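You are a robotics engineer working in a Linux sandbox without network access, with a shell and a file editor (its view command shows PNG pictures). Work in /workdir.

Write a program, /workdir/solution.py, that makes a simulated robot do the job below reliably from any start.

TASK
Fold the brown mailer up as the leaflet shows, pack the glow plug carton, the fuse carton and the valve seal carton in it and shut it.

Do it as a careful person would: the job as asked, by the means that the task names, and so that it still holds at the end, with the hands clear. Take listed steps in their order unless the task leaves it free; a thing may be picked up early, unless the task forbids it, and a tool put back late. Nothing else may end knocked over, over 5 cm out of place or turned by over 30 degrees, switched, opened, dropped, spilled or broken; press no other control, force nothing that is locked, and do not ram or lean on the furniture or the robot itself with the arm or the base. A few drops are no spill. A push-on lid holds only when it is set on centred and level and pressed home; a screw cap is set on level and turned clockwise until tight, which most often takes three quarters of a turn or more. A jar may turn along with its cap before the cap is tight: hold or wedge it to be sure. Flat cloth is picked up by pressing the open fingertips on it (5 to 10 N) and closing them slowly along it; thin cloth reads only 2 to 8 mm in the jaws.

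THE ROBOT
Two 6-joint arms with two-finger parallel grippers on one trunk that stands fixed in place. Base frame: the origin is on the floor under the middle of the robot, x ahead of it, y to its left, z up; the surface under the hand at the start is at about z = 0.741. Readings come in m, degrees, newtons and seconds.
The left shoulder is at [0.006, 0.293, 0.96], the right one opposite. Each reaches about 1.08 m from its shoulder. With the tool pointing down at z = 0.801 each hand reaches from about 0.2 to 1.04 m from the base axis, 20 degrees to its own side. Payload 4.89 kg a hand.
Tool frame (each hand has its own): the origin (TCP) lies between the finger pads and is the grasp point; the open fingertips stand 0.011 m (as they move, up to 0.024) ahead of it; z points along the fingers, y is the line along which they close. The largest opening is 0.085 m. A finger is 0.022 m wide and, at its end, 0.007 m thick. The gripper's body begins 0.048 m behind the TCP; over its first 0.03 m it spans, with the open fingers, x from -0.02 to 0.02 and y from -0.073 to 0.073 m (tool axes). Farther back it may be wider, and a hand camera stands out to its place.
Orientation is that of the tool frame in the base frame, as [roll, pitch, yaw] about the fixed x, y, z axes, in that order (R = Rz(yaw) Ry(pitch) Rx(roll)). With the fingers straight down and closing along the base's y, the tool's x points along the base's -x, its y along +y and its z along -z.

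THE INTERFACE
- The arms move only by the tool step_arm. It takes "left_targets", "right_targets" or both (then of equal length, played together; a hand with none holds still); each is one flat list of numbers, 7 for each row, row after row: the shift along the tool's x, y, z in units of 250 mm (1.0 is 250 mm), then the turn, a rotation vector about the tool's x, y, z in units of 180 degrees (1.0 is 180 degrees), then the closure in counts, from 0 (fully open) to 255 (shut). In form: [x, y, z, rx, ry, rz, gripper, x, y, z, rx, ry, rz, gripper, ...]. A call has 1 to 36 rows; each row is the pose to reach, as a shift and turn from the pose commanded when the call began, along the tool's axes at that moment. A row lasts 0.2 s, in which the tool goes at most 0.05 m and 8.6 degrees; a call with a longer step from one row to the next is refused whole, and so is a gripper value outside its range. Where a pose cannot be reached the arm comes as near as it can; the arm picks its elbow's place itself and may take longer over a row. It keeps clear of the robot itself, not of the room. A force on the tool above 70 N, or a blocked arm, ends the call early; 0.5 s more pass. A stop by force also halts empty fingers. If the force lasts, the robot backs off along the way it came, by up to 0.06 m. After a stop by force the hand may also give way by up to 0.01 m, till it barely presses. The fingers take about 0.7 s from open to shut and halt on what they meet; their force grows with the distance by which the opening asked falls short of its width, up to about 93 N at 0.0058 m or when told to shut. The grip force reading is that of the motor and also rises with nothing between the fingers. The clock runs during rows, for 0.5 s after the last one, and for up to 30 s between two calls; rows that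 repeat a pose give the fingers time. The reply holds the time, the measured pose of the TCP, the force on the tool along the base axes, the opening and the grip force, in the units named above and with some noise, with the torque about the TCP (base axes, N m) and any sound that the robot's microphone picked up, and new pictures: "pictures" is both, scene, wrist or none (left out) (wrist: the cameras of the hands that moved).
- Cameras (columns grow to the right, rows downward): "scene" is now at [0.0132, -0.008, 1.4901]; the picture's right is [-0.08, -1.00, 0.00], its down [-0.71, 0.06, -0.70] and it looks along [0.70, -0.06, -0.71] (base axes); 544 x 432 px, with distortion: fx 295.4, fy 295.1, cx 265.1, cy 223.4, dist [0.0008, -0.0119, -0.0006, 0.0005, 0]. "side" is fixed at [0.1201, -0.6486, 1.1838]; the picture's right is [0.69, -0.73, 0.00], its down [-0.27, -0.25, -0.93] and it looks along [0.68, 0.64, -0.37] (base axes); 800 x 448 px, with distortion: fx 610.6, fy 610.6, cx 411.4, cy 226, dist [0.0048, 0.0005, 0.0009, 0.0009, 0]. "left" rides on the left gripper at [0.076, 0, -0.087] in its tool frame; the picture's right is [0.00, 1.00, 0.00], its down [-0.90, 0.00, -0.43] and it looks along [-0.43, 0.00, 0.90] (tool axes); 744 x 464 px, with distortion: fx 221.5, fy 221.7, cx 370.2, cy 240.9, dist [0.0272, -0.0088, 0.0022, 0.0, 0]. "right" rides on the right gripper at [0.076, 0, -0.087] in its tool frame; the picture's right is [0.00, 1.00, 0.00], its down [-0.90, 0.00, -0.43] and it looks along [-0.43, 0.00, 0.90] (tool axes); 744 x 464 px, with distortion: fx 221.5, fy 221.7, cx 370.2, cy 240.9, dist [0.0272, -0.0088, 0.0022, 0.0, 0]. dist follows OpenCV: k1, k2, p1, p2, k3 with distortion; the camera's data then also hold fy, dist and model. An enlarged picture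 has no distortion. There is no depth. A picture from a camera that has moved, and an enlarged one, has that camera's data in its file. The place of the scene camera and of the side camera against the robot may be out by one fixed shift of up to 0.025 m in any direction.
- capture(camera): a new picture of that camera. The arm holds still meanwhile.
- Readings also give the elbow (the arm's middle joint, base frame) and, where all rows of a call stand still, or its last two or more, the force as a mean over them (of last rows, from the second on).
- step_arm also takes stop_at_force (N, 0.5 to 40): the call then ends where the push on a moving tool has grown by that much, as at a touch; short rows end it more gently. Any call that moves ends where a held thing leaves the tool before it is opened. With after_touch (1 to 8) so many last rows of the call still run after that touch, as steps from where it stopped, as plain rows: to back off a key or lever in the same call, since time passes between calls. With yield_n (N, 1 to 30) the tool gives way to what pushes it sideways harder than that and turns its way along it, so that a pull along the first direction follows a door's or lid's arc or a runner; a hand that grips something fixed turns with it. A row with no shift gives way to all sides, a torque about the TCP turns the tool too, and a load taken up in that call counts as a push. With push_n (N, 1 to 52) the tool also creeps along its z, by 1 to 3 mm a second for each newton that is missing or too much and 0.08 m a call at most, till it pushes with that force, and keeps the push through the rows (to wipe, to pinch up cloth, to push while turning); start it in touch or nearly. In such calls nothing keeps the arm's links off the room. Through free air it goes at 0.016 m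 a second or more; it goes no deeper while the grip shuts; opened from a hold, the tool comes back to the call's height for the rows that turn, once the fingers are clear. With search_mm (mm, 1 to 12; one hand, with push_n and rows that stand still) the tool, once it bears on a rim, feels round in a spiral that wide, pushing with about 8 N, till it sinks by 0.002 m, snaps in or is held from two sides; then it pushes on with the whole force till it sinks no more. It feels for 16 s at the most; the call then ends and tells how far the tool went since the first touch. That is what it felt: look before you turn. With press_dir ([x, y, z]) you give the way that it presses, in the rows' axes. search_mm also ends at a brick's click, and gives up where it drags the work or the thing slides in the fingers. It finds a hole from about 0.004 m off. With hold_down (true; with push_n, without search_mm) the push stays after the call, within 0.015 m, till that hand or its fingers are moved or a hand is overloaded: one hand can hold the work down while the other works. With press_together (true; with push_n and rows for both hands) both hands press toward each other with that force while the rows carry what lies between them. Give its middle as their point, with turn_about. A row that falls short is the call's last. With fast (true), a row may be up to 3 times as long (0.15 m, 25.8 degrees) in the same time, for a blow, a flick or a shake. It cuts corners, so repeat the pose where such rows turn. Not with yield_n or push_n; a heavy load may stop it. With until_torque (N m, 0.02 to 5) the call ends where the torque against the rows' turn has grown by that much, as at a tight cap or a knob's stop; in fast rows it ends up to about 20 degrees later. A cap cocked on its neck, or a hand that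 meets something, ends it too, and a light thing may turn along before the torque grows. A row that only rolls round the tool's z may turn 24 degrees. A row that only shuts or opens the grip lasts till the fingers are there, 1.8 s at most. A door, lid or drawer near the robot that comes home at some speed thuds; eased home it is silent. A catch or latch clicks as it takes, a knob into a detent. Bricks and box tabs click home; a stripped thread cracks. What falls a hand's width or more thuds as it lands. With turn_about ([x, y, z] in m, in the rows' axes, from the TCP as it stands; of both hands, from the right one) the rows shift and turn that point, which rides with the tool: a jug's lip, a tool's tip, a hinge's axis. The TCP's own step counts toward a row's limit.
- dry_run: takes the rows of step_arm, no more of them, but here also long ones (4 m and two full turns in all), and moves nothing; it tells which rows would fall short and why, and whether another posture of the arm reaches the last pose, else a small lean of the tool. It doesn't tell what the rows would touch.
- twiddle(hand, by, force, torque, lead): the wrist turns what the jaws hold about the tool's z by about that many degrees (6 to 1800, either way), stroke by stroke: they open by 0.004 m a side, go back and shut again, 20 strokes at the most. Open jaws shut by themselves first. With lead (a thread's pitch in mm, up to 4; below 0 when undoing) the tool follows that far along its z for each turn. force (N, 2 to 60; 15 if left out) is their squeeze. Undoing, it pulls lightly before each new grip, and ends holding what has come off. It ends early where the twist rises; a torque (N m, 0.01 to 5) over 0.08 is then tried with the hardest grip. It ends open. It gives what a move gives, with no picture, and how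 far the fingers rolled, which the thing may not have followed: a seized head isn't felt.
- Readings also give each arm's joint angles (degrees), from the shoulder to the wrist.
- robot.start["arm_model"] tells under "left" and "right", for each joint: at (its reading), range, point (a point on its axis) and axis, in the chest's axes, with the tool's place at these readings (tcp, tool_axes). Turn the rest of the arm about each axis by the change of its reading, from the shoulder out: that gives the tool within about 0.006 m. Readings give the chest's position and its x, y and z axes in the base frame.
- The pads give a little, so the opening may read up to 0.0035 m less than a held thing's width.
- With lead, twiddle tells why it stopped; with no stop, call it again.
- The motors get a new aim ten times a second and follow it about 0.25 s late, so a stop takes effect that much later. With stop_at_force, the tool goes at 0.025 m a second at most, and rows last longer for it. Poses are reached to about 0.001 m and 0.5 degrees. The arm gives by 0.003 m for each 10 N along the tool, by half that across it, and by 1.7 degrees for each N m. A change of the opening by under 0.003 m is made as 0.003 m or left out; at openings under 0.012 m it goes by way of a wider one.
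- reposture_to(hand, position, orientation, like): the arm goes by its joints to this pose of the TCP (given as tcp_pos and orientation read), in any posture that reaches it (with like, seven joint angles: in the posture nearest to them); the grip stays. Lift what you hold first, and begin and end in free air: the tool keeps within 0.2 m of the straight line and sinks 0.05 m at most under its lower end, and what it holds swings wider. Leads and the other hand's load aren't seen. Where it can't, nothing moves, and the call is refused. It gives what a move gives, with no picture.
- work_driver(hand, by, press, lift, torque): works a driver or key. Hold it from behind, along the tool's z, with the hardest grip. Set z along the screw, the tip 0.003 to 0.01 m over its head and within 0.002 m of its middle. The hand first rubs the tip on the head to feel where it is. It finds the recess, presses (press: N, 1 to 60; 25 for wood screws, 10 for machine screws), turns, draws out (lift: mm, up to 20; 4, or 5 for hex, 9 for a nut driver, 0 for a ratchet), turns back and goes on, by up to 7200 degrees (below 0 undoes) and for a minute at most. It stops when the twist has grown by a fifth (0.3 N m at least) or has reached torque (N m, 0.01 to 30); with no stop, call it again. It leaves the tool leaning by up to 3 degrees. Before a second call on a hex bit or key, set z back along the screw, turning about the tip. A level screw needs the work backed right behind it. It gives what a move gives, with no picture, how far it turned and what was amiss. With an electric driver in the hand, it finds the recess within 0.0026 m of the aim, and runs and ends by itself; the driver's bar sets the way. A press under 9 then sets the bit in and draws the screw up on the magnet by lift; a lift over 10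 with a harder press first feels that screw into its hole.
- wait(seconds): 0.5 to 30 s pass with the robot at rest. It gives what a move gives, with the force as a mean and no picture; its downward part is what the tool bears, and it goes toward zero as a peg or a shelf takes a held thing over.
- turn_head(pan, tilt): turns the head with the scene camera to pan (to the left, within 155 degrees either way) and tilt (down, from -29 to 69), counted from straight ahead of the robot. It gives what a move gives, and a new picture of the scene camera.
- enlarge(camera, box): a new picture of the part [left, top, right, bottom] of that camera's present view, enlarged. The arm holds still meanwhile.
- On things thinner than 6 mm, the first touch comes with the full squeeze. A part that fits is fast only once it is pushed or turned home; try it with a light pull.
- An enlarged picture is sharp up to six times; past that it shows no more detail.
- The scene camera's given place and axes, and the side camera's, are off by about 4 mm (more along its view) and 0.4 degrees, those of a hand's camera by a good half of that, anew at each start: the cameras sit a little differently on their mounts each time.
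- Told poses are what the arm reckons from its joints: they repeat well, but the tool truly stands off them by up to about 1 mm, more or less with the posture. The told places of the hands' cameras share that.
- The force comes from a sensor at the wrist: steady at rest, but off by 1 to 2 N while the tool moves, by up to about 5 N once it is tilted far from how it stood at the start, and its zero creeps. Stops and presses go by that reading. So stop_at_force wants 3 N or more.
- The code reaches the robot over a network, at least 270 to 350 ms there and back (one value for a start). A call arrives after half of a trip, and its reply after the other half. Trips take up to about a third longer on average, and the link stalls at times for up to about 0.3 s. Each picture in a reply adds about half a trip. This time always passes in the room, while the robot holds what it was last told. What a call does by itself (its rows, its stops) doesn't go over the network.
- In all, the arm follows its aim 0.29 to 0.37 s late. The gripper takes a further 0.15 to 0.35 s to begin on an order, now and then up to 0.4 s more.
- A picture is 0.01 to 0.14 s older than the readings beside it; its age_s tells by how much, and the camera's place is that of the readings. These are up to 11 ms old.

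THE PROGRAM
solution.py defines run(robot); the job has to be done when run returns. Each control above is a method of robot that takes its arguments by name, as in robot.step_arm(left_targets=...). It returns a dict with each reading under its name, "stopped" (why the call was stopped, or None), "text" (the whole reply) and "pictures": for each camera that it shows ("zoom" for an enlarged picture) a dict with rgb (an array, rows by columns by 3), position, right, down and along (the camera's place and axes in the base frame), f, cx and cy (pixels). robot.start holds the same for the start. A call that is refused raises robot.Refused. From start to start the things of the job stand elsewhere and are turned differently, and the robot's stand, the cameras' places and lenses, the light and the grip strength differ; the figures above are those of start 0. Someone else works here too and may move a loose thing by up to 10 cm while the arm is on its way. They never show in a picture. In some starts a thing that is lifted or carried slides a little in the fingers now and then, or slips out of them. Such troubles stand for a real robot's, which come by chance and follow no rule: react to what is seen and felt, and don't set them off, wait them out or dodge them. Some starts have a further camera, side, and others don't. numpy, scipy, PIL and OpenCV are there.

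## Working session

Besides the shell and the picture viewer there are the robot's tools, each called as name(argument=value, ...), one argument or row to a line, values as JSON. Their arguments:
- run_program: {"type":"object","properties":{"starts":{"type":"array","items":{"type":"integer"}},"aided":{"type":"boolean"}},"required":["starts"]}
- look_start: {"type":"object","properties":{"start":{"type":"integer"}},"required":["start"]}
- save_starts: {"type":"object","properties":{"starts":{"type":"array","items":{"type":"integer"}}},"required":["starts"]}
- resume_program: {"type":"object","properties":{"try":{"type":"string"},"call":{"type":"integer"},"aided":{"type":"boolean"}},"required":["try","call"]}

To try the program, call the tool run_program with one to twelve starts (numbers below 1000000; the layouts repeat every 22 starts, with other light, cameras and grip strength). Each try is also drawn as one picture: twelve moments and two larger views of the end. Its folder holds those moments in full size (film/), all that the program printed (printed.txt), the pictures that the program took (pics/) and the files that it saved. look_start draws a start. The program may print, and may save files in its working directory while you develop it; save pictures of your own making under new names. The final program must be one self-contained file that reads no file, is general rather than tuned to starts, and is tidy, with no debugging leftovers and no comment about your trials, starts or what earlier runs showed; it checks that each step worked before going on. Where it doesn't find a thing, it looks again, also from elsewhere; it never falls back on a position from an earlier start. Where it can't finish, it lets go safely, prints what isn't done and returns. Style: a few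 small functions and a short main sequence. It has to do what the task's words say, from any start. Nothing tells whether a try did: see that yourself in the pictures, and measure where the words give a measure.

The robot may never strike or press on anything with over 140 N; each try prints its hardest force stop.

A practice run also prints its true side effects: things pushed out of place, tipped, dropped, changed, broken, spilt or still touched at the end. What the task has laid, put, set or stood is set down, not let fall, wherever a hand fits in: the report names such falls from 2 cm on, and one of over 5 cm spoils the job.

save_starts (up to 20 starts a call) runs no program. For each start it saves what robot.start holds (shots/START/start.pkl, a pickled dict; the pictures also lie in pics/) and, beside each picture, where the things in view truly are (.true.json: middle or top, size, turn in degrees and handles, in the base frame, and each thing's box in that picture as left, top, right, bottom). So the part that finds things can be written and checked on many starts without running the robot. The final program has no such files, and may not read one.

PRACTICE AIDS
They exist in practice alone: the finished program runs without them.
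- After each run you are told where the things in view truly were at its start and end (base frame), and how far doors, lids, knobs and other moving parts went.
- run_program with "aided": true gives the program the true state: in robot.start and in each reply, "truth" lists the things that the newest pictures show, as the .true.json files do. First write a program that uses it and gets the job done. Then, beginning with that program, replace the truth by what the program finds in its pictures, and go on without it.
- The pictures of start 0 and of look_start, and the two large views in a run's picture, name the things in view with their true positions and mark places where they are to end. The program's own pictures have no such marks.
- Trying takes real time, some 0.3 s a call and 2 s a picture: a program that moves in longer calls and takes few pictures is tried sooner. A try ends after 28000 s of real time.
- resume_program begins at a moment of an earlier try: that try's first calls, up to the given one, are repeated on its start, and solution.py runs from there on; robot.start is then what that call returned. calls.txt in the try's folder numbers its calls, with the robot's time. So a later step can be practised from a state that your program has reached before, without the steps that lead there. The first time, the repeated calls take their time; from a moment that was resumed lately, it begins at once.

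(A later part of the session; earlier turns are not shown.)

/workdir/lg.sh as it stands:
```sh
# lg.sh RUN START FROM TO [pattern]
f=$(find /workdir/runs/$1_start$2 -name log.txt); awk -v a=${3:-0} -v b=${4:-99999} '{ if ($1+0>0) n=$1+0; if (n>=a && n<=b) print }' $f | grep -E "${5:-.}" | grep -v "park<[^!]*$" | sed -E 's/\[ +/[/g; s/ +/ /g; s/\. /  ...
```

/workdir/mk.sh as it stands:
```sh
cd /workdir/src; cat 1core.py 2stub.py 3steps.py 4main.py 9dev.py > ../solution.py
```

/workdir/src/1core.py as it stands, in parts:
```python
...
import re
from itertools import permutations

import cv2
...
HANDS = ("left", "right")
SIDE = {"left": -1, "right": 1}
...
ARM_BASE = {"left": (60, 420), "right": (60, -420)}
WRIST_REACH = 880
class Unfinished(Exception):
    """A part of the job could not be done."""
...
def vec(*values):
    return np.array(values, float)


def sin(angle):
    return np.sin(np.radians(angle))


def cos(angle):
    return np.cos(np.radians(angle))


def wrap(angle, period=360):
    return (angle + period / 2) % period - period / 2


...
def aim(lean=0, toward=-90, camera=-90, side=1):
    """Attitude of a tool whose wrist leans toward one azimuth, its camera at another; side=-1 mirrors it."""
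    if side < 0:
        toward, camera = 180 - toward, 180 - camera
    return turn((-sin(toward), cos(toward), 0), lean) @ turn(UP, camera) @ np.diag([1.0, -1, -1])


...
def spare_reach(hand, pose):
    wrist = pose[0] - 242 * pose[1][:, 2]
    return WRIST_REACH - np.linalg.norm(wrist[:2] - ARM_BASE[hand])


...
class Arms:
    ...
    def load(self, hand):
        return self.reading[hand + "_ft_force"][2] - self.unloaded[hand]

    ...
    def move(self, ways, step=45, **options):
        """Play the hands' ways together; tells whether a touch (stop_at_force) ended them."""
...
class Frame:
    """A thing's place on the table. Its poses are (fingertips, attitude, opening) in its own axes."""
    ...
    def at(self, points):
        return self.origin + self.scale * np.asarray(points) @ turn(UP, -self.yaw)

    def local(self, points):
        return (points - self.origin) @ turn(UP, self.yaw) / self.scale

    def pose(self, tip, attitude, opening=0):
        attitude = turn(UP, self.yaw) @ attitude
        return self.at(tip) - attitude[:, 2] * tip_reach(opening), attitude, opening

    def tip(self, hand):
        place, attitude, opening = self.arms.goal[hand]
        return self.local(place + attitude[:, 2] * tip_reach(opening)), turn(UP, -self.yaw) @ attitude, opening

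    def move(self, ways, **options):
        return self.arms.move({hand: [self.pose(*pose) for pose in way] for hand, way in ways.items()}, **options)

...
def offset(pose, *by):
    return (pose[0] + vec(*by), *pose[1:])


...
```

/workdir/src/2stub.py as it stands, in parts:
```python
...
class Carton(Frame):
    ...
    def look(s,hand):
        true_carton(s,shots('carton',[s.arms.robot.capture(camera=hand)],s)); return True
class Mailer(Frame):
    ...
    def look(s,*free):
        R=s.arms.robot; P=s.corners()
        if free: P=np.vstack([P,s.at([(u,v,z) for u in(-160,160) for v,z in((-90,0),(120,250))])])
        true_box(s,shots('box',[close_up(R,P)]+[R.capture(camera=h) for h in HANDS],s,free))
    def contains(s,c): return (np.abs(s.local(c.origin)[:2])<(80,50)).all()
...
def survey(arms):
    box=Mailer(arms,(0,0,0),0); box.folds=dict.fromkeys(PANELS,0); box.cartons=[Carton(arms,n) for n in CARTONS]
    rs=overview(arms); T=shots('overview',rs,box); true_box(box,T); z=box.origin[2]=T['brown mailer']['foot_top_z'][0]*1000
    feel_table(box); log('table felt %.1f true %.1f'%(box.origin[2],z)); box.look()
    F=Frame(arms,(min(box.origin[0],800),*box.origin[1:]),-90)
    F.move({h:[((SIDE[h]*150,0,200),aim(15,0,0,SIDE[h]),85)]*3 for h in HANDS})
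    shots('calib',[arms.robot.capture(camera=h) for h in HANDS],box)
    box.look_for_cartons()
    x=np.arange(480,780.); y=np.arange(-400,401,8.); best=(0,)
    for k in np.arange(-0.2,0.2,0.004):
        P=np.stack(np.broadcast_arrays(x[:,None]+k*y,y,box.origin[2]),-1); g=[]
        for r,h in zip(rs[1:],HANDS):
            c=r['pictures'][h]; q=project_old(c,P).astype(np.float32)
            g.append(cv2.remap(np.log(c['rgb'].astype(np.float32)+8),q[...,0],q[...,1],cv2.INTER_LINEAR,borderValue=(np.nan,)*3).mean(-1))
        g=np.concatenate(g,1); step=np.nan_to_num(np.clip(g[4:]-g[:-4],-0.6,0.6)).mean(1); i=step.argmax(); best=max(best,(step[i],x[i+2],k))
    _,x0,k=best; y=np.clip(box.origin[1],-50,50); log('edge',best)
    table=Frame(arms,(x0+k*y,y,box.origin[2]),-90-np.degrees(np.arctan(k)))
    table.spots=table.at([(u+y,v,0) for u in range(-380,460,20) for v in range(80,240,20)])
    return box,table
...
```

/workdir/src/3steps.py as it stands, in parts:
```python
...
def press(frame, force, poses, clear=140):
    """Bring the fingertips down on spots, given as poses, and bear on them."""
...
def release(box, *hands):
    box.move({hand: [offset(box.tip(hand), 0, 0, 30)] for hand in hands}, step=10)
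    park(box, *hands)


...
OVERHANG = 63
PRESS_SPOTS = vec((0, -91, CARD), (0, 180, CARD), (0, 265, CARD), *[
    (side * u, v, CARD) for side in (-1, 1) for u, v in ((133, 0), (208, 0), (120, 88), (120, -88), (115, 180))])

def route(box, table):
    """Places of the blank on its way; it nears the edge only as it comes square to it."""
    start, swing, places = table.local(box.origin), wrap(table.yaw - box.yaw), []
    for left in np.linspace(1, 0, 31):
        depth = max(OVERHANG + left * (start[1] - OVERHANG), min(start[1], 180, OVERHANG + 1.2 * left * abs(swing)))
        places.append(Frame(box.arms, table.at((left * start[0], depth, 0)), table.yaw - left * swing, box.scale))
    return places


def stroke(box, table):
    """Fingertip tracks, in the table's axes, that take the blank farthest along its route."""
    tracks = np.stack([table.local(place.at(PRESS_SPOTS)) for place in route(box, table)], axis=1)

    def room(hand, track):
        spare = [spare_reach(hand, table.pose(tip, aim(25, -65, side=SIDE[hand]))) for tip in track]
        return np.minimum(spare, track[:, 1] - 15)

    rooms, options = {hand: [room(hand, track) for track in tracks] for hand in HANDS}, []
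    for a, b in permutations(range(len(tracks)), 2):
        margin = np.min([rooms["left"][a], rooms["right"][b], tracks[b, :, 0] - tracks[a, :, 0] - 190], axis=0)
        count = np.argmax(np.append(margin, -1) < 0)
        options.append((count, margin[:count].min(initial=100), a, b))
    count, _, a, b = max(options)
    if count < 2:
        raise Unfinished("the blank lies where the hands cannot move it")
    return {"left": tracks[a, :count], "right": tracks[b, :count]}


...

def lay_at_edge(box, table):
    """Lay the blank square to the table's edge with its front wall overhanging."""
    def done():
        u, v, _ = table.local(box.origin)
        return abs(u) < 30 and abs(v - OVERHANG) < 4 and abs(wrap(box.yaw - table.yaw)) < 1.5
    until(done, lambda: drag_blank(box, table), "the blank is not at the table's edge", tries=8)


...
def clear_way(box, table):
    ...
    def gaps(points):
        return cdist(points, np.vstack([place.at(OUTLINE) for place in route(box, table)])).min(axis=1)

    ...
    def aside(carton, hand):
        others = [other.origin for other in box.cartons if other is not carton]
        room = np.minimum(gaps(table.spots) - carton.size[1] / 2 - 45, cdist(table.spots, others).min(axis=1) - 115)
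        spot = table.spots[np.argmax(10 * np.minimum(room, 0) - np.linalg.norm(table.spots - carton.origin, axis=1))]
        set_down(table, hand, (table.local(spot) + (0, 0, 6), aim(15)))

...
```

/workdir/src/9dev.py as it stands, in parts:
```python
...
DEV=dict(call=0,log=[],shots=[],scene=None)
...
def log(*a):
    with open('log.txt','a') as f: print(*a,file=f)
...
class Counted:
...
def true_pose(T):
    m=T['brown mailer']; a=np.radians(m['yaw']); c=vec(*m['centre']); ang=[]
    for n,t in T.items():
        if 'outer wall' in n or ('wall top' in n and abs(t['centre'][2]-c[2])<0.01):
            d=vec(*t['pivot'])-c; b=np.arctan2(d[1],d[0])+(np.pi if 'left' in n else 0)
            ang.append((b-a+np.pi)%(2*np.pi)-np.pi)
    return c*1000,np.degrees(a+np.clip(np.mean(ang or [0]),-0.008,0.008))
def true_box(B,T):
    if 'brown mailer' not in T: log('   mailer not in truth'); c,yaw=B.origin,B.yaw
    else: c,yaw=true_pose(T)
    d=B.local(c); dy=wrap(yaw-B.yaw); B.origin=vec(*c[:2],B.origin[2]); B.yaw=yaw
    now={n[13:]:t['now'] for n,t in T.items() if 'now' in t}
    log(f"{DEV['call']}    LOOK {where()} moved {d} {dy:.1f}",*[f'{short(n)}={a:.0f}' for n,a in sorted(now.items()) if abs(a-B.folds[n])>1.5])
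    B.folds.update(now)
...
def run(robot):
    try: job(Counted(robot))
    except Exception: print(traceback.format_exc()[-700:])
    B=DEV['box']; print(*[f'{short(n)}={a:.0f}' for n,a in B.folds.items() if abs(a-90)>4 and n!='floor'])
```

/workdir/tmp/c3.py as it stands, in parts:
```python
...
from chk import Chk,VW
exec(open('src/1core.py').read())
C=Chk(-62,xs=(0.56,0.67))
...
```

View /workdir/runs/036_start14/film.png

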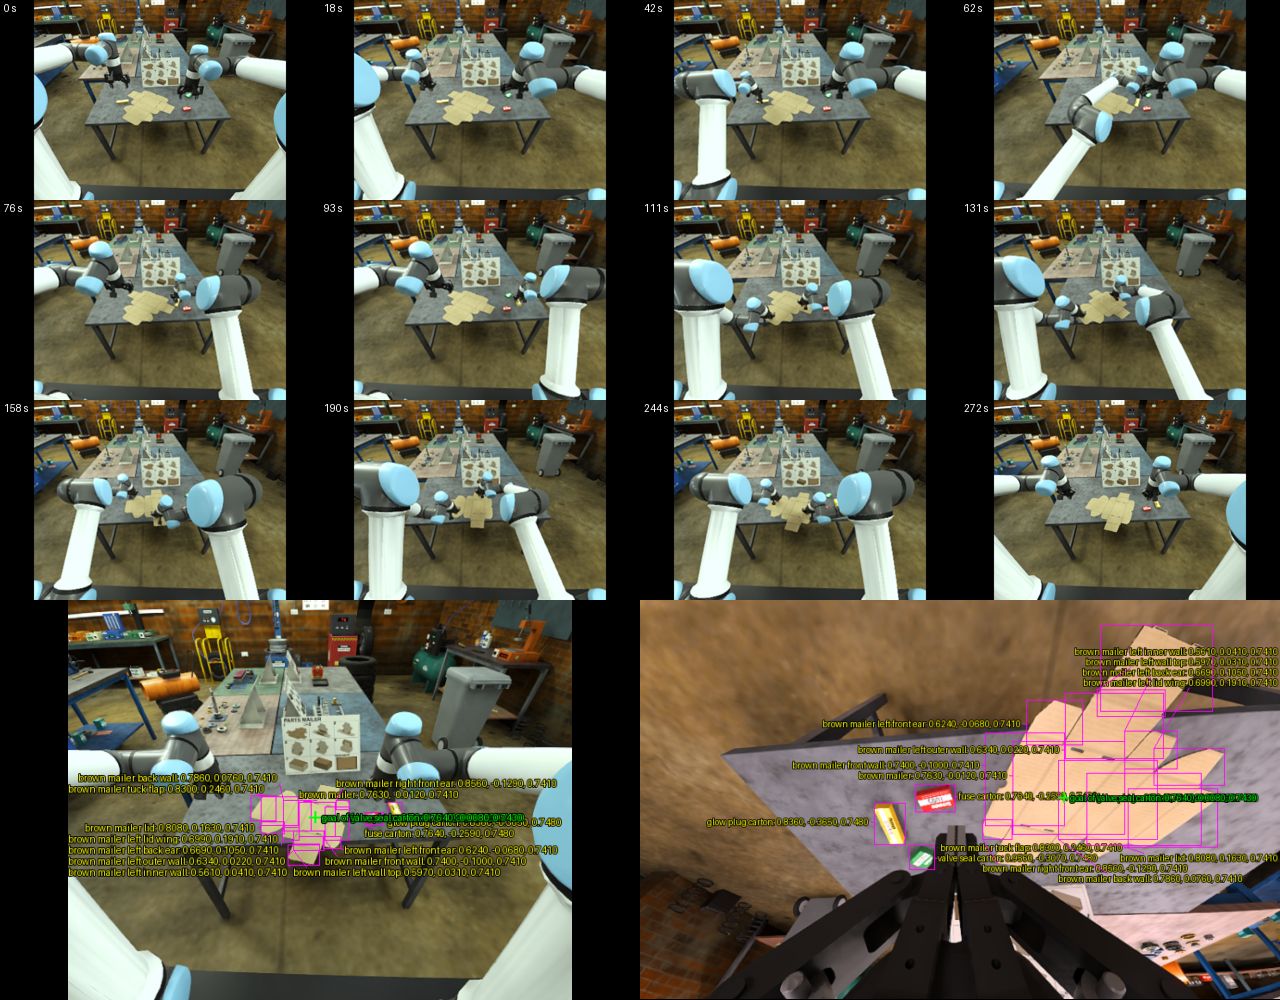

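```bash
cd /workdir && python - <<'E'
import re
s=open('src/3steps.py').read()
a=s.index('PRESS_SPOTS = '); b=s.index('def route')
s=s[:a]+'''NOTCHES = vec((155, -64.5, 0), (155, 64.5, 0), (112, 130, 0), (94, 230, 0))
OPPOSED = [vec(NOTCHES[a] * (-side, 1, 1), NOTCHES[b] * (side, 1, 1)) for side in (1, -1)
           for a, b in ((2, 2), (0, 3), (3, 0), (0, 2), (2, 0), (2, 3), (3, 2), (0, 1), (1, 0))]


'''+s[b:]
a=s.index('def stroke'); b=s.index('def lay_at_edge')
s=s[:a]+'''def on_corner(hand, spot):
    """Pose of leaning fingertips whose lowest corner is over a spot."""
    attitude = aim(30, -65, -20, SIDE[hand])
    return spot + attitude @ (np.sign(attitude[2]) * (9, 4.5, 0)) * (1, 1, 0), attitude


def stroke(box, table, notches):
    """Tracks of two notches along the route, in the table's axes, as far as the hands can follow."""
    tracks = []
    for place in route(box, table):
        spots = table.local(place.at(notches))
        spare = [spare_reach(hand, table.pose(*on_corner(hand, spot))) for hand, spot in zip(HANDS, spots)]
        if min(*spare, *spots[:, 1] - 15, spots[1, 0] - spots[0, 0] - 170) < 0:
            break
        tracks.append(spots)
    return np.array(tracks)


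def drag_blank(box, table):
    """Carry the blank along between two fingertips set in opposite notches of its outline."""
    tracks = max((stroke(box, table, notches) for notches in OPPOSED), key=len)
    if len(tracks) < 2:
        raise Unfinished("the blank lies where the hands cannot move it")
    onward = tracks[-1] - tracks[-2]
    tracks[-1] += 3 * onward / np.linalg.norm(onward, axis=1, keepdims=True)
    press(table, 7, {hand: on_corner(hand, spot) for hand, spot in zip(HANDS, tracks[0])})
    table.move({hand: [offset(table.tip(hand), *spot - track[0]) for spot in track[1:]]
                for hand, track in zip(HANDS, tracks.swapaxes(0, 1))})
    reached = route(box, table)[len(tracks) - 1]
    box.origin, box.yaw = reached.origin, reached.yaw
    release(box, *HANDS)
    box.look()


'''+s[b:]
s=s.replace('''        room = np.minimum(gaps(table.spots) - carton.size[1] / 2 - 45, cdist(table.spots, others).min(axis=1) - 115)
        spot = table.spots[np.argmax(10 * np.minimum(room, 0) - np.linalg.norm(table.spots - carton.origin, axis=1))]
''','''        spots = table.spots[np.linalg.norm(table.spots[:, :2] - ARM_BASE[hand], axis=1) < WRIST_REACH]
        room = np.minimum(gaps(spots) - carton.size[1] / 2 - 35, cdist(spots, others).min(axis=1) - 115)
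        spot = spots[np.argmax(10 * np.minimum(room, 0) - np.linalg.norm(spots - carton.origin, axis=1))]
''')
open('src/3steps.py','w').write(s)
s=open('src/1core.py').read().replace('from itertools import permutations\n','')
open('src/1core.py','w').write(s)
s=open('src/2stub.py').read().replace("[(u+y,v,0) for u in range(-380,460,20) for v in range(80,240,20)]","[(u+y-box.origin[1],v,0) for u in range(-480,481,20) for v in range(80,240,20)]")
open('src/2stub.py','w').write(s)
s=open('src/9dev.py').read()
s=s.replace("""    now={n[13:]:t['now'] for n,t in T.items() if 'now' in t}
""","""    now=true_folds(T)
    for n in free:
        if n not in now: now[n]=90 if n=='lid' else next(v for k,v in (('back wall',73),('front wall',69),('ear',82),('outer',41),('inner',90),('tuck',57),('wing',84)) if k in n); log('   assumed',n)
    if 'lid' in free and 'tuck flap' not in now and now['lid']>85: now['tuck flap']=90
""").replace("def true_box(B,T):","""def true_folds(T):
    now={n[13:]:t['now'] for n,t in T.items() if 'now' in t}
    if 'brown mailer' not in T: return now
    F=Frame(None,*true_pose(T))
    def piv(*ends): 
        p=[F.local(vec(*t['pivot'])*1000)[1:] for n,t in T.items() if n.endswith(ends) and 'pivot' in t]; return np.mean(p,0) if p else None
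    for n,ends,sg in(('back wall',('back ear','mailer lid'),1),('front wall',('front ear',),-1)):
        p=piv(*ends)
        if n not in now and p is not None: now[n]=np.degrees(np.arctan2(p[1],sg*p[0]-56.5))
    p=piv('wing','tuck flap')
    if 'lid' not in now and p is not None and 'back wall' in now:
        b=now['back wall']; now['lid']=wrap(np.degrees(np.arctan2(p[1]-68.7*sin(b),p[0]-56.5-68.7*cos(b)))-b)
    return now
def true_box(B,T,free=()):""")
s=s.replace("job=run\n","""STAGES='clear_way raise_walls prepare_sides close_sides pack fold_lid_flaps shut'.split()
RESUME=None
def staged(name):
    plain=globals()[name]
    def f(box,*rest):
        if rest: DEV['table']=rest[0]
        A=box.arms; keep=A.robot,A.reading; A.robot=None; A.reading={k:v for k,v in A.reading.items() if k not in('pictures','truth')}
        with open(f'state_{name}.pkl','wb') as out: pickle.dump((DEV['call'],box,DEV['table']),out)
        A.robot,A.reading=keep; log(DEV['call'],'==== STAGE',name); DEV['stage']=name
        return plain(box,*rest)
    globals()[name]=f
for _n in STAGES: staged(_n)
import types; _m=sys.modules['sol']=types.ModuleType('sol')
for _n,_c in list(globals().items()):
    if isinstance(_c,type) and _c.__module__==Counted.__module__ and _c is not Counted: _c.__module__='sol'; setattr(_m,_n,_c)
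def resumed(robot):
    import base64
    DEV['call'],box,table=pickle.loads(base64.b64decode(RESUME[2])); box.arms.robot=robot; DEV.update(box=box,table=table)
    for n in STAGES[STAGES.index(RESUME[0]):STAGES.index(RESUME[1])+1]: globals()[n](*(box,table)[:1 if n in('close_sides','pack','shut') else 2])
job=run
""").replace("try: job(Counted(robot))","try: (resumed if RESUME else job)(Counted(robot))").replace("B=DEV['box']; print(","B=DEV['box']; print(DEV.get('stage'),DEV['call'],")
open('src/9dev.py','w').write(s)
s=open('src/2stub.py').read().replace("for h in HANDS],s,free))","for h in HANDS],s,free),free)")
open('src/2stub.py','w').write(s)
open('mk.sh','w').write('''# mk.sh [RUN_startS FIRST_STAGE LAST_STAGE]
cd /workdir/src; cat 1core.py 2*.py 3steps.py 4main.py 9dev.py > ../solution.py
if [ -n "$1" ]; then echo "RESUME=('$2','${3:-shut}','$(base64 -w0 ../runs/$1/state_$2.pkl)')" >> ../solution.py; grep "STAGE $2" ../runs/$1/log.txt; fi
''')
E
sh mk.sh && python -c "import solution" && python - <<'E'
import pickle
L=pickle.load(open('/workdir/tmp/lay.pkl','rb')); print(type(L), L[0] if not isinstance(L,dict) else list(L.items())[0])
E
```

```text
<class 'dict'> (0, {'o': array([ 791., -131.,  741.]), 'yaw': -135.0, 'x0': np.float64(579.0), 'k': np.float64(0.056000000000000216), 'C': {'glow': (array([711., 307., 749.]), 31.0, array([112.,  32.,  17.])), 'fuse': (array([ 719., -392.,  748.]), -118.0, array([70., 45., 15.])), 'valv': (array([ 875., -433.,  749.]), -66.0, array([58., 47., 16.]))}})
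```

run_program(
  starts=[0,14,21],
  aided=true,
)

```text
start 0: the program ran to its end; ended at 390 s after 178 calls; force stops 0; side effects: post box left front ear is still touched; post box left back ear is still touched; picture: runs/037_start0/film.png
truly, at the start (base frame, m): brown mailer middle [0.791, -0.131, 0.742], turned -135.0 degrees; glow plug carton middle [0.711, 0.307, 0.749], turned 31.0 degrees; brown mailer inside top [0.793, -0.134, 0.744], turned -135.0 degrees; fuse carton middle [0.719, -0.392, 0.748], turned -118.0 degrees; valve seal carton middle [0.875, -0.433, 0.749], turned -66.0 degrees; brown mailer right inner wall middle [0.644, -0.279, 0.742], turned to 0.0 degrees (shut 90.0, open 0.0); brown mailer right wall top middle [0.67, -0.252, 0.742], turned to 0.0 degrees (shut 90.0, open 0.0); brown mailer right outer wall middle [0.697, -0.225, 0.742], turned to -0.0 degrees (shut 90.0, open 0.0); brown mailer right back ear middle [0.769, -0.28, 0.742], turned to 0.0 degrees (shut 90.0, open 0.0); brown mailer right lid wing middle [0.839, -0.338, 0.742], turned to 0.0 degrees (shut 90.0, open 0.0); brown mailer front wall middle [0.726, -0.067, 0.742], turned to 0.0 degrees (shut 90.0, open 0.0); brown mailer right front ear middle [0.642, -0.153, 0.742], turned to -0.0 degrees (shut 90.0, open 0.0); brown mailer left front ear middle [0.812, 0.017, 0.742], turned to -0.0 degrees (shut 90.0, open 0.0)
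truly, at the end (base frame, m): brown mailer middle [0.673, -0.068, 0.742], turned -92.0 degrees; glow plug carton middle [0.711, 0.307, 0.749], turned 31.0 degrees; brown mailer inside top [0.677, -0.069, 0.744], turned -92.0 degrees; fuse carton middle [0.719, -0.392, 0.748], turned -118.0 degrees; valve seal carton middle [0.875, -0.433, 0.749], turned -66.0 degrees; brown mailer left front ear middle [0.643, 0.034, 0.777], turned to 76.1 degrees (shut 90.0, open 0.0); brown mailer left back ear middle [0.711, 0.03, 0.777], turned to 77.7 degrees (shut 90.0, open 0.0); brown mailer left outer wall middle [0.679, 0.06, 0.759], turned to 29.2 degrees (shut 90.0, open 0.0); brown mailer left wall top middle [0.68, 0.093, 0.778], turned to 0.2 degrees (shut 90.0, open 0.0); brown mailer left lid wing middle [0.743, 0.041, 0.866], turned to -0.7 degrees (shut 90.0, open 0.0); brown mailer left inner wall middle [0.681, 0.125, 0.796], turned to 0.1 degrees (shut 90.0, open 0.0); brown mailer front wall middle [0.614, -0.066, 0.776], turned to 85.6 degrees (shut 90.0, open 0.0); brown mailer back wall middle [0.732, -0.071, 0.777], turned to 86.5 degrees (shut 90.0, open 0.0); brown mailer lid middle [0.738, -0.071, 0.866], turned to -1.1 degrees (shut 90.0, open 0.0); brown mailer tuck flap middle [0.745, -0.071, 0.951], turned to 0.2 degrees (shut 90.0, open 0.0); brown mailer right wall top middle [0.669, -0.164, 0.812], turned to 80.0 degrees (shut 90.0, open 0.0)
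truly, parts that move: brown mailer right inner wall turns from 90 (shut) to 0 (open) degrees: 0 at the start, 0 to 109.9 on the way, 99.3 at the end; brown mailer right wall top turns from 90 (shut) to 0 (open) degrees: 0 at the start, 0 to 80.1 on the way, 80 at the end; brown mailer right outer wall turns from 90 (shut) to 0 (open) degrees: -0 at the start, -0 to 90.4 on the way, 89.6 at the end; brown mailer right back ear turns from 90 (shut) to 0 (open) degrees: 0 at the start, -16.6 to 150.3 on the way, 89.5 at the end; brown mailer right lid wing turns from 90 (shut) to 0 (open) degrees: 0 at the start, 0 to 1.1 on the way, 1.1 at the end; brown mailer front wall turns from 90 (shut) to 0 (open) degrees: 0 at the start, -3.6 to 132.8 on the way, 85.6 at the end; brown mailer right front ear turns from 90 (shut) to 0 (open) degrees: -0 at the start, -0 to 151.6 on the way, 89.5 at the end; brown mailer left front ear turns from 90 (shut) to 0 (open) degrees: -0 at the start, -0 to 151.8 on the way, 76.1 at the end
Not done: the right wall is not locked
close_sides 178 fw=86 l=-1 tf=0 lfe=76 lbe=78 low=29 lwt=0 liw=0 llw=-1 rfe=78 rbe=79 row=40 rwt=80 rlw=1

start 14: the program ran to its end; ended at 217 s after 121 calls; force stops 0; side effects: none; picture: runs/037_start14/film.png
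truly, at the start (base frame, m): brown mailer middle [0.868, 0.075, 0.741], turned 60.0 degrees; glow plug carton middle [0.846, 0.332, 0.748], turned -77.0 degrees; brown mailer inside top [0.864, 0.077, 0.742], turned 60.0 degrees; fuse carton middle [0.764, -0.259, 0.748], turned -75.0 degrees; valve seal carton middle [0.956, -0.307, 0.748], turned -37.0 degrees; brown mailer tuck flap middle [0.637, 0.208, 0.741], turned to -0.0 degrees (shut 90.0, open 0.0); brown mailer lid middle [0.711, 0.166, 0.741], turned to -0.0 degrees (shut 90.0, open 0.0); brown mailer right lid wing middle [0.768, 0.263, 0.741], turned to 0.0 degrees (shut 90.0, open 0.0); brown mailer left inner wall middle [0.764, -0.105, 0.741], turned to 0.0 degrees (shut 90.0, open 0.0); brown mailer left lid wing middle [0.655, 0.068, 0.741], turned to 0.0 degrees (shut 90.0, open 0.0); brown mailer left wall top middle [0.782, -0.073, 0.741], turned to 0.0 degrees (shut 90.0, open 0.0); brown mailer back wall middle [0.789, 0.121, 0.741], turned to -0.0 degrees (shut 90.0, open 0.0); brown mailer left back ear middle [0.73, 0.016, 0.741], turned to 0.0 degrees (shut 90.0, open 0.0); brown mailer right back ear middle [0.85, 0.224, 0.741], turned to 0.0 degrees (shut 90.0, open 0.0); brown mailer left outer wall middle [0.801, -0.04, 0.741], turned to -0.0 degrees (shut 90.0, open 0.0); brown mailer left front ear middle [0.885, -0.073, 0.741], turned to -0.0 degrees (shut 90.0, open 0.0)
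truly, at the end (base frame, m): brown mailer middle [0.714, 0.048, 0.741], turned -30.0 degrees; glow plug carton middle [0.81, 0.472, 0.748], turned 5.0 degrees; brown mailer inside top [0.716, 0.051, 0.743], turned -30.0 degrees; fuse carton middle [0.764, -0.259, 0.748], turned -75.0 degrees; valve seal carton middle [0.956, -0.307, 0.748], turned -37.0 degrees; brown mailer left lid wing middle [0.705, 0.26, 0.741], turned to 0.1 degrees (shut 90.0, open 0.0); brown mailer left back ear middle [0.654, 0.185, 0.741], turned to 0.0 degrees (shut 90.0, open 0.0); brown mailer right front ear middle [0.775, -0.089, 0.741], turned to 0.0 degrees (shut 90.0, open 0.0); brown mailer front wall middle [0.67, -0.031, 0.741], turned to -0.1 degrees (shut 90.0, open 0.0); brown mailer left inner wall middle [0.533, 0.15, 0.741], turned to 0.1 degrees (shut 90.0, open 0.0); brown mailer lid middle [0.803, 0.205, 0.741], turned to 0.0 degrees (shut 90.0, open 0.0); brown mailer left wall top middle [0.566, 0.132, 0.741], turned to 0.1 degrees (shut 90.0, open 0.0); brown mailer tuck flap middle [0.845, 0.279, 0.741], turned to 0.1 degrees (shut 90.0, open 0.0); brown mailer left outer wall middle [0.599, 0.113, 0.741], turned to -0.0 degrees (shut 90.0, open 0.0); brown mailer back wall middle [0.759, 0.127, 0.741], turned to 0.0 degrees (shut 90.0, open 0.0); brown mailer left front ear middle [0.566, 0.029, 0.741], turned to 0.0 degrees (shut 90.0, open 0.0)
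truly, parts that move: brown mailer tuck flap turns from 90 (shut) to 0 (open) degrees: -0 at the start, -0 to 0.1 on the way, 0.1 at the end; brown mailer lid turns from 90 (shut) to 0 (open) degrees: -0 at the start, -0.1 to -0 on the way, 0 at the end; brown mailer right lid wing turns from 90 (shut) to 0 (open) degrees: 0 at the start, 0 to 0 on the way, 0 at the end; brown mailer left inner wall turns from 90 (shut) to 0 (open) degrees: 0 at the start, 0 to 0.3 on the way, 0.1 at the end; brown mailer left lid wing turns from 90 (shut) to 0 (open) degrees: 0 at the start, 0 to 0.1 on the way, 0.1 at the end; brown mailer left wall top turns from 90 (shut) to 0 (open) degrees: 0 at the start, -0.2 to 0.3 on the way, 0.1 at the end; brown mailer back wall turns from 90 (shut) to 0 (open) degrees: -0 at the start, -0 to 0.1 on the way, 0 at the end; brown mailer left back ear turns from 90 (shut) to 0 (open) degrees: 0 at the start, 0 to 0 on the way, 0 at the end
Not done: the blank is not at the table's edge
raise_walls 121 fw=-0 bw=0 l=0 tf=0 lfe=0 lbe=0 low=-0 lwt=0 liw=0 llw=0 rfe=0 rbe=0 row=-0 rwt=0 riw=0 rlw=-0

start 21: the program ran to its end; ended at 465 s after 222 calls; force stops 0; side effects: post box left front ear is still touched; post box left back ear is still touched; post box lid is still touched; picture: runs/037_start21/film.png
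truly, at the start (base frame, m): brown mailer middle [0.759, -0.09, 0.746], turned -64.0 degrees; glow plug carton middle [0.7, 0.256, 0.754], turned -106.0 degrees; brown mailer inside top [0.762, -0.088, 0.748], turned -64.0 degrees; fuse carton middle [0.728, -0.357, 0.752], turned -170.0 degrees; valve seal carton middle [1.036, -0.225, 0.753], turned -25.0 degrees; brown mailer right front ear middle [0.73, -0.237, 0.746], turned to -0.0 degrees (shut 90.0, open 0.0); brown mailer left inner wall middle [0.668, 0.097, 0.746], turned to 0.0 degrees (shut 90.0, open 0.0); brown mailer left wall top middle [0.684, 0.064, 0.746], turned to 0.0 degrees (shut 90.0, open 0.0); brown mailer left front ear middle [0.626, -0.021, 0.746], turned to -0.0 degrees (shut 90.0, open 0.0); brown mailer right inner wall middle [0.849, -0.278, 0.746], turned to 0.0 degrees (shut 90.0, open 0.0); brown mailer left outer wall middle [0.701, 0.03, 0.746], turned to -0.0 degrees (shut 90.0, open 0.0); brown mailer right wall top middle [0.833, -0.244, 0.746], turned to 0.0 degrees (shut 90.0, open 0.0); brown mailer right outer wall middle [0.816, -0.21, 0.746], turned to -0.0 degrees (shut 90.0, open 0.0); brown mailer front wall middle [0.677, -0.13, 0.746], turned to 0.0 degrees (shut 90.0, open 0.0); brown mailer left back ear middle [0.787, 0.057, 0.746], turned to 0.0 degrees (shut 90.0, open 0.0)
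truly, at the end (base frame, m): brown mailer middle [0.73, -0.059, 0.746], turned -94.0 degrees; glow plug carton middle [0.712, 0.291, 0.754], turned -180.0 degrees; brown mailer inside top [0.734, -0.059, 0.748], turned -94.0 degrees; fuse carton middle [0.732, -0.39, 0.752], turned -180.0 degrees; valve seal carton middle [1.036, -0.225, 0.753], turned -25.0 degrees; brown mailer left back ear middle [0.771, 0.037, 0.781], turned to 82.6 degrees (shut 90.0, open 0.0); brown mailer left front ear middle [0.704, 0.043, 0.781], turned to 80.5 degrees (shut 90.0, open 0.0); brown mailer left outer wall middle [0.74, 0.066, 0.768], turned to 38.5 degrees (shut 90.0, open 0.0); brown mailer left wall top middle [0.742, 0.096, 0.792], turned to 0.2 degrees (shut 90.0, open 0.0); brown mailer left lid wing middle [0.804, 0.049, 0.87], turned to -0.0 degrees (shut 90.0, open 0.0); brown mailer left inner wall middle [0.744, 0.125, 0.815], turned to 0.0 degrees (shut 90.0, open 0.0); brown mailer back wall middle [0.788, -0.063, 0.781], turned to 87.1 degrees (shut 90.0, open 0.0); brown mailer lid middle [0.796, -0.064, 0.87], turned to -3.2 degrees (shut 90.0, open 0.0); brown mailer front wall middle [0.672, -0.054, 0.781], turned to 86.1 degrees (shut 90.0, open 0.0); brown mailer tuck flap middle [0.805, -0.064, 0.955], turned to -0.1 degrees (shut 90.0, open 0.0); brown mailer right wall top middle [0.723, -0.154, 0.816], turned to 80.4 degrees (shut 90.0, open 0.0)
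truly, parts that move: brown mailer right front ear turns from 90 (shut) to 0 (open) degrees: -0 at the start, -0 to 152 on the way, 89.5 at the end; brown mailer left inner wall turns from 90 (shut) to 0 (open) degrees: 0 at the start, 0 to 0.1 on the way, 0 at the end; brown mailer left wall top turns from 90 (shut) to 0 (open) degrees: 0 at the start, 0 to 0.2 on the way, 0.2 at the end; brown mailer left front ear turns from 90 (shut) to 0 (open) degrees: -0 at the start, -0 to 149.1 on the way, 80.5 at the end; brown mailer right inner wall turns from 90 (shut) to 0 (open) degrees: 0 at the start, 0 to 111 on the way, 98.9 at the end; brown mailer left outer wall turns from 90 (shut) to 0 (open) degrees: -0 at the start, -0 to 90.1 on the way, 38.5 at the end; brown mailer right wall top turns from 90 (shut) to 0 (open) degrees: 0 at the start, 0 to 80.7 on the way, 80.4 at the end; brown mailer right outer wall turns from 90 (shut) to 0 (open) degrees: -0 at the start, -0 to 90.3 on the way, 89.6 at the end
Not done: the right wall is not locked
close_sides 222 l=-3 tf=-0 lfe=80 lbe=83 low=38 lwt=0 liw=0 llw=-0 rfe=79 rbe=80 row=39 rwt=80 rlw=1
```

```bash
cd /workdir && sh lg.sh 037 14 0 999 "drag|LOOK|bear" 190 | grep -v release | sed -n 5,34p
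```

```text
14 LOOK true_box<survey moved [0 0 2] 0.6
21 LOOK true_box<look_for_cartons moved [0 0 2] -0.6
41 LOOK true_box<look_for_cartons moved [0 0 2] 0.0
42 72s press<drag_blank | l [92 220.8 18.5] F[-1 0 0] | r [-146.1 -65.6 18 ] F[0 1 0]
43 74s press<drag_blank | l [91.9 220.7 6.7] F[-1 0 2] | r [-146.1 -65.7 5.5] F[0 0 3]
44 75s bear<press | l [91.9 220.5 6.6] F[-1 1 4] | r [-146 -65.7 5.5] F[0 1 4]
45 76s bear<press | l [91.9 220.5 6.5] F[-1 1 5] | r [-146.1 -65.7 5.4] F[0 1 6]
46 79s drag_blank<lay_at_edge | l [198.4 105.4 5.7] F[-1 6 8] | r [-176.1 138.7 5.3] F[-1 -4 7]
51 LOOK true_box<drag_blank moved [56.5 -6.1 2 ] 44.8
52 91s press<drag_blank | l [93.4 222 18.4] F[-1 0 -1] | r [-145.4 -62.9 18 ] F[0 1 0]
53 92s press<drag_blank | l [94 221 6] F[-1 0 2] | r [-146.2 -63.1 5.3] F[0 1 2]
54 94s bear<press | l [93.9 220.9 5.8] F[-1 0 3] | r [-146.4 -63.2 5.3] F[0 1 5]
55 95s bear<press | l [93.9 220.9 5.7] F[-1 1 5] | r [-146.3 -63.2 5.3] F[0 1 6]
56 98s drag_blank<lay_at_edge | l [190.5 125.3 5.5] F[-3 6 8] | r [-185.8 109.3 5.5] F[0 -3 5]
61 LOOK true_box<drag_blank moved [48 -6.5 2 ] 37.5
62 109s press<drag_blank | l [94 220.9 18.5] F[-1 0 -1] | r [-146.5 -64.3 18.6] F[1 1 0]
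63 111s press<drag_blank | l [94 220.2 6.2] F[-2 0 3] | r [-146.7 -64.5 5.3] F[0 1 2]
64 112s bear<press | l [94 220.2 6.1] F[-1 0 4] | r [-146.7 -64.5 5.3] F[0 1 5]
65 113s bear<press | l [94 220.2 5.9] F[-1 0 6] | r [-146.6 -64.5 5.2] F[0 1 6]
66 116s drag_blank<lay_at_edge | l [181.1 142.2 5.7] F[-3 5 7] | r [-189.7 78.3 7.3] F[0 -6 11]
71 LOOK true_box<drag_blank moved [40.4 -8.1 2 ] 29.7
72 128s press<drag_blank | l [96.2 222 18.2] F[-1 0 0] | r [-146.5 -62.5 17.6] F[0 1 0]
73 129s press<drag_blank | l [96.3 221.9 5.8] F[-1 -1 3] | r [-146.3 -62.5 5.1] F[0 0 2]
74 131s bear<press | l [96.2 221.7 5.7] F[-1 0 6] | r [-146.4 -62.4 5.2] F[0 1 7]
75 133s drag_blank<lay_at_edge | l [170.9 160.2 5.7] F[-3 5 8] | r [-191.4 52.3 7.2] F[1 -5 9]
80 LOOK true_box<drag_blank moved [33.2 -6.4 2 ] 23.5
81 144s press<drag_blank | l [96.4 221.6 18.3] F[-1 0 -1] | r [-147.6 -59.7 18.8] F[0 1 0]
82 146s press<drag_blank | l [96.6 221.8 6.1] F[-1 0 3] | r [-147.7 -60.1 5.5] F[0 1 2]
83 148s bear<press | l [96.6 221.6 5.9] F[-2 1 5] | r [-147.7 -60.1 5.4] F[0 1 4]
84 149s bear<press | r [-147.7 -60.1 5.4] F[0 1 7]
```

```bash
cd /workdir && sh lg.sh 037 0 0 999 "LOOK|!!|latch" 230 | grep -v "held thing"
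```

```text
4 LOOK true_box<survey moved [791 -131 742] -135.0
13 LOOK true_box<survey moved [0 0 1.6] 0.3
20 LOOK true_box<look_for_cartons moved [0 0 1.6] 0.0
30 LOOK true_box<drag_blank moved [-5.8 1.1 1.6] -1.7
41 LOOK true_box<drag_blank moved [3.4 1.1 1.6] -0.3
58 LOOK true_box<fold_back_wall moved [4.1 -0.8 1.6] 4.1 bw=73 fw=2 lbe=-4
73 LOOK true_box<fold_front_wall moved [0 3 1.6] -2.7 fw=68 rbe=-4
85 LOOK true_box<pull moved [-1.3 5.4 1.6] -0.5 bw=69
99 LOOK true_box<fold_ears moved [0 0 1.6] 0.1 bw=64 fw=62 lbe=79 lfe=78
108 LOOK true_box<crease_side moved [-0 1 1.6] -0.5 low=41
113 LOOK true_box<prepare_sides moved [0.1 -2 1.6] -0.3
124 LOOK true_box<pull moved [0.3 1.1 1.6] 0.7
138 LOOK true_box<fold_ears moved [1 0 1.6] -0.3 rbe=78 rfe=79
147 LOOK true_box<crease_side moved [-0.1 1 1.6] 0.6 row=41
157 LOOK true_box<prepare_sides moved [1.6 -5.9 1.6] -0.6
163 LOOK true_box<close_sides moved [4 0.2 1.6] 0.0 bw=86 fw=84 low=33
168 374s latch_side<close_side | r [94.7 14.7 26 ] F[-1 -1 -1] w9.3 g55
169 376s latch_side<close_side | l [-100 -1.2 61.1] F[0 0 7] w41.1 g0 | r [94.7 14.4 18.7] F[-1 1 -1] w9.6 g13
170 379s latch_side<close_side | r [94.9 14.6 18.4] F[0 -1 12] w9.6 g11
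171 380s latch_side<close_side | r [94.7 14.7 18.1] F[0 -2 16] w9.6 g12
172 382s latch_side<close_side | r [94.6 14.8 17.8] F[1 -3 22] w9.6 g12 !! heard: click, click
173 384s latch_side<close_side | r [94.7 14.2 30.3] F[-2 0 -1] w23.7 g0
174 386s latch_side<close_side | r [94.6 13.9 91.4] F[-1 1 -2] w23.7 g0
178 LOOK true_box<close_side moved [-0.1 1 1.6] 0.6 lbe=78 lfe=76 low=29 riw=90 rwt=80
```

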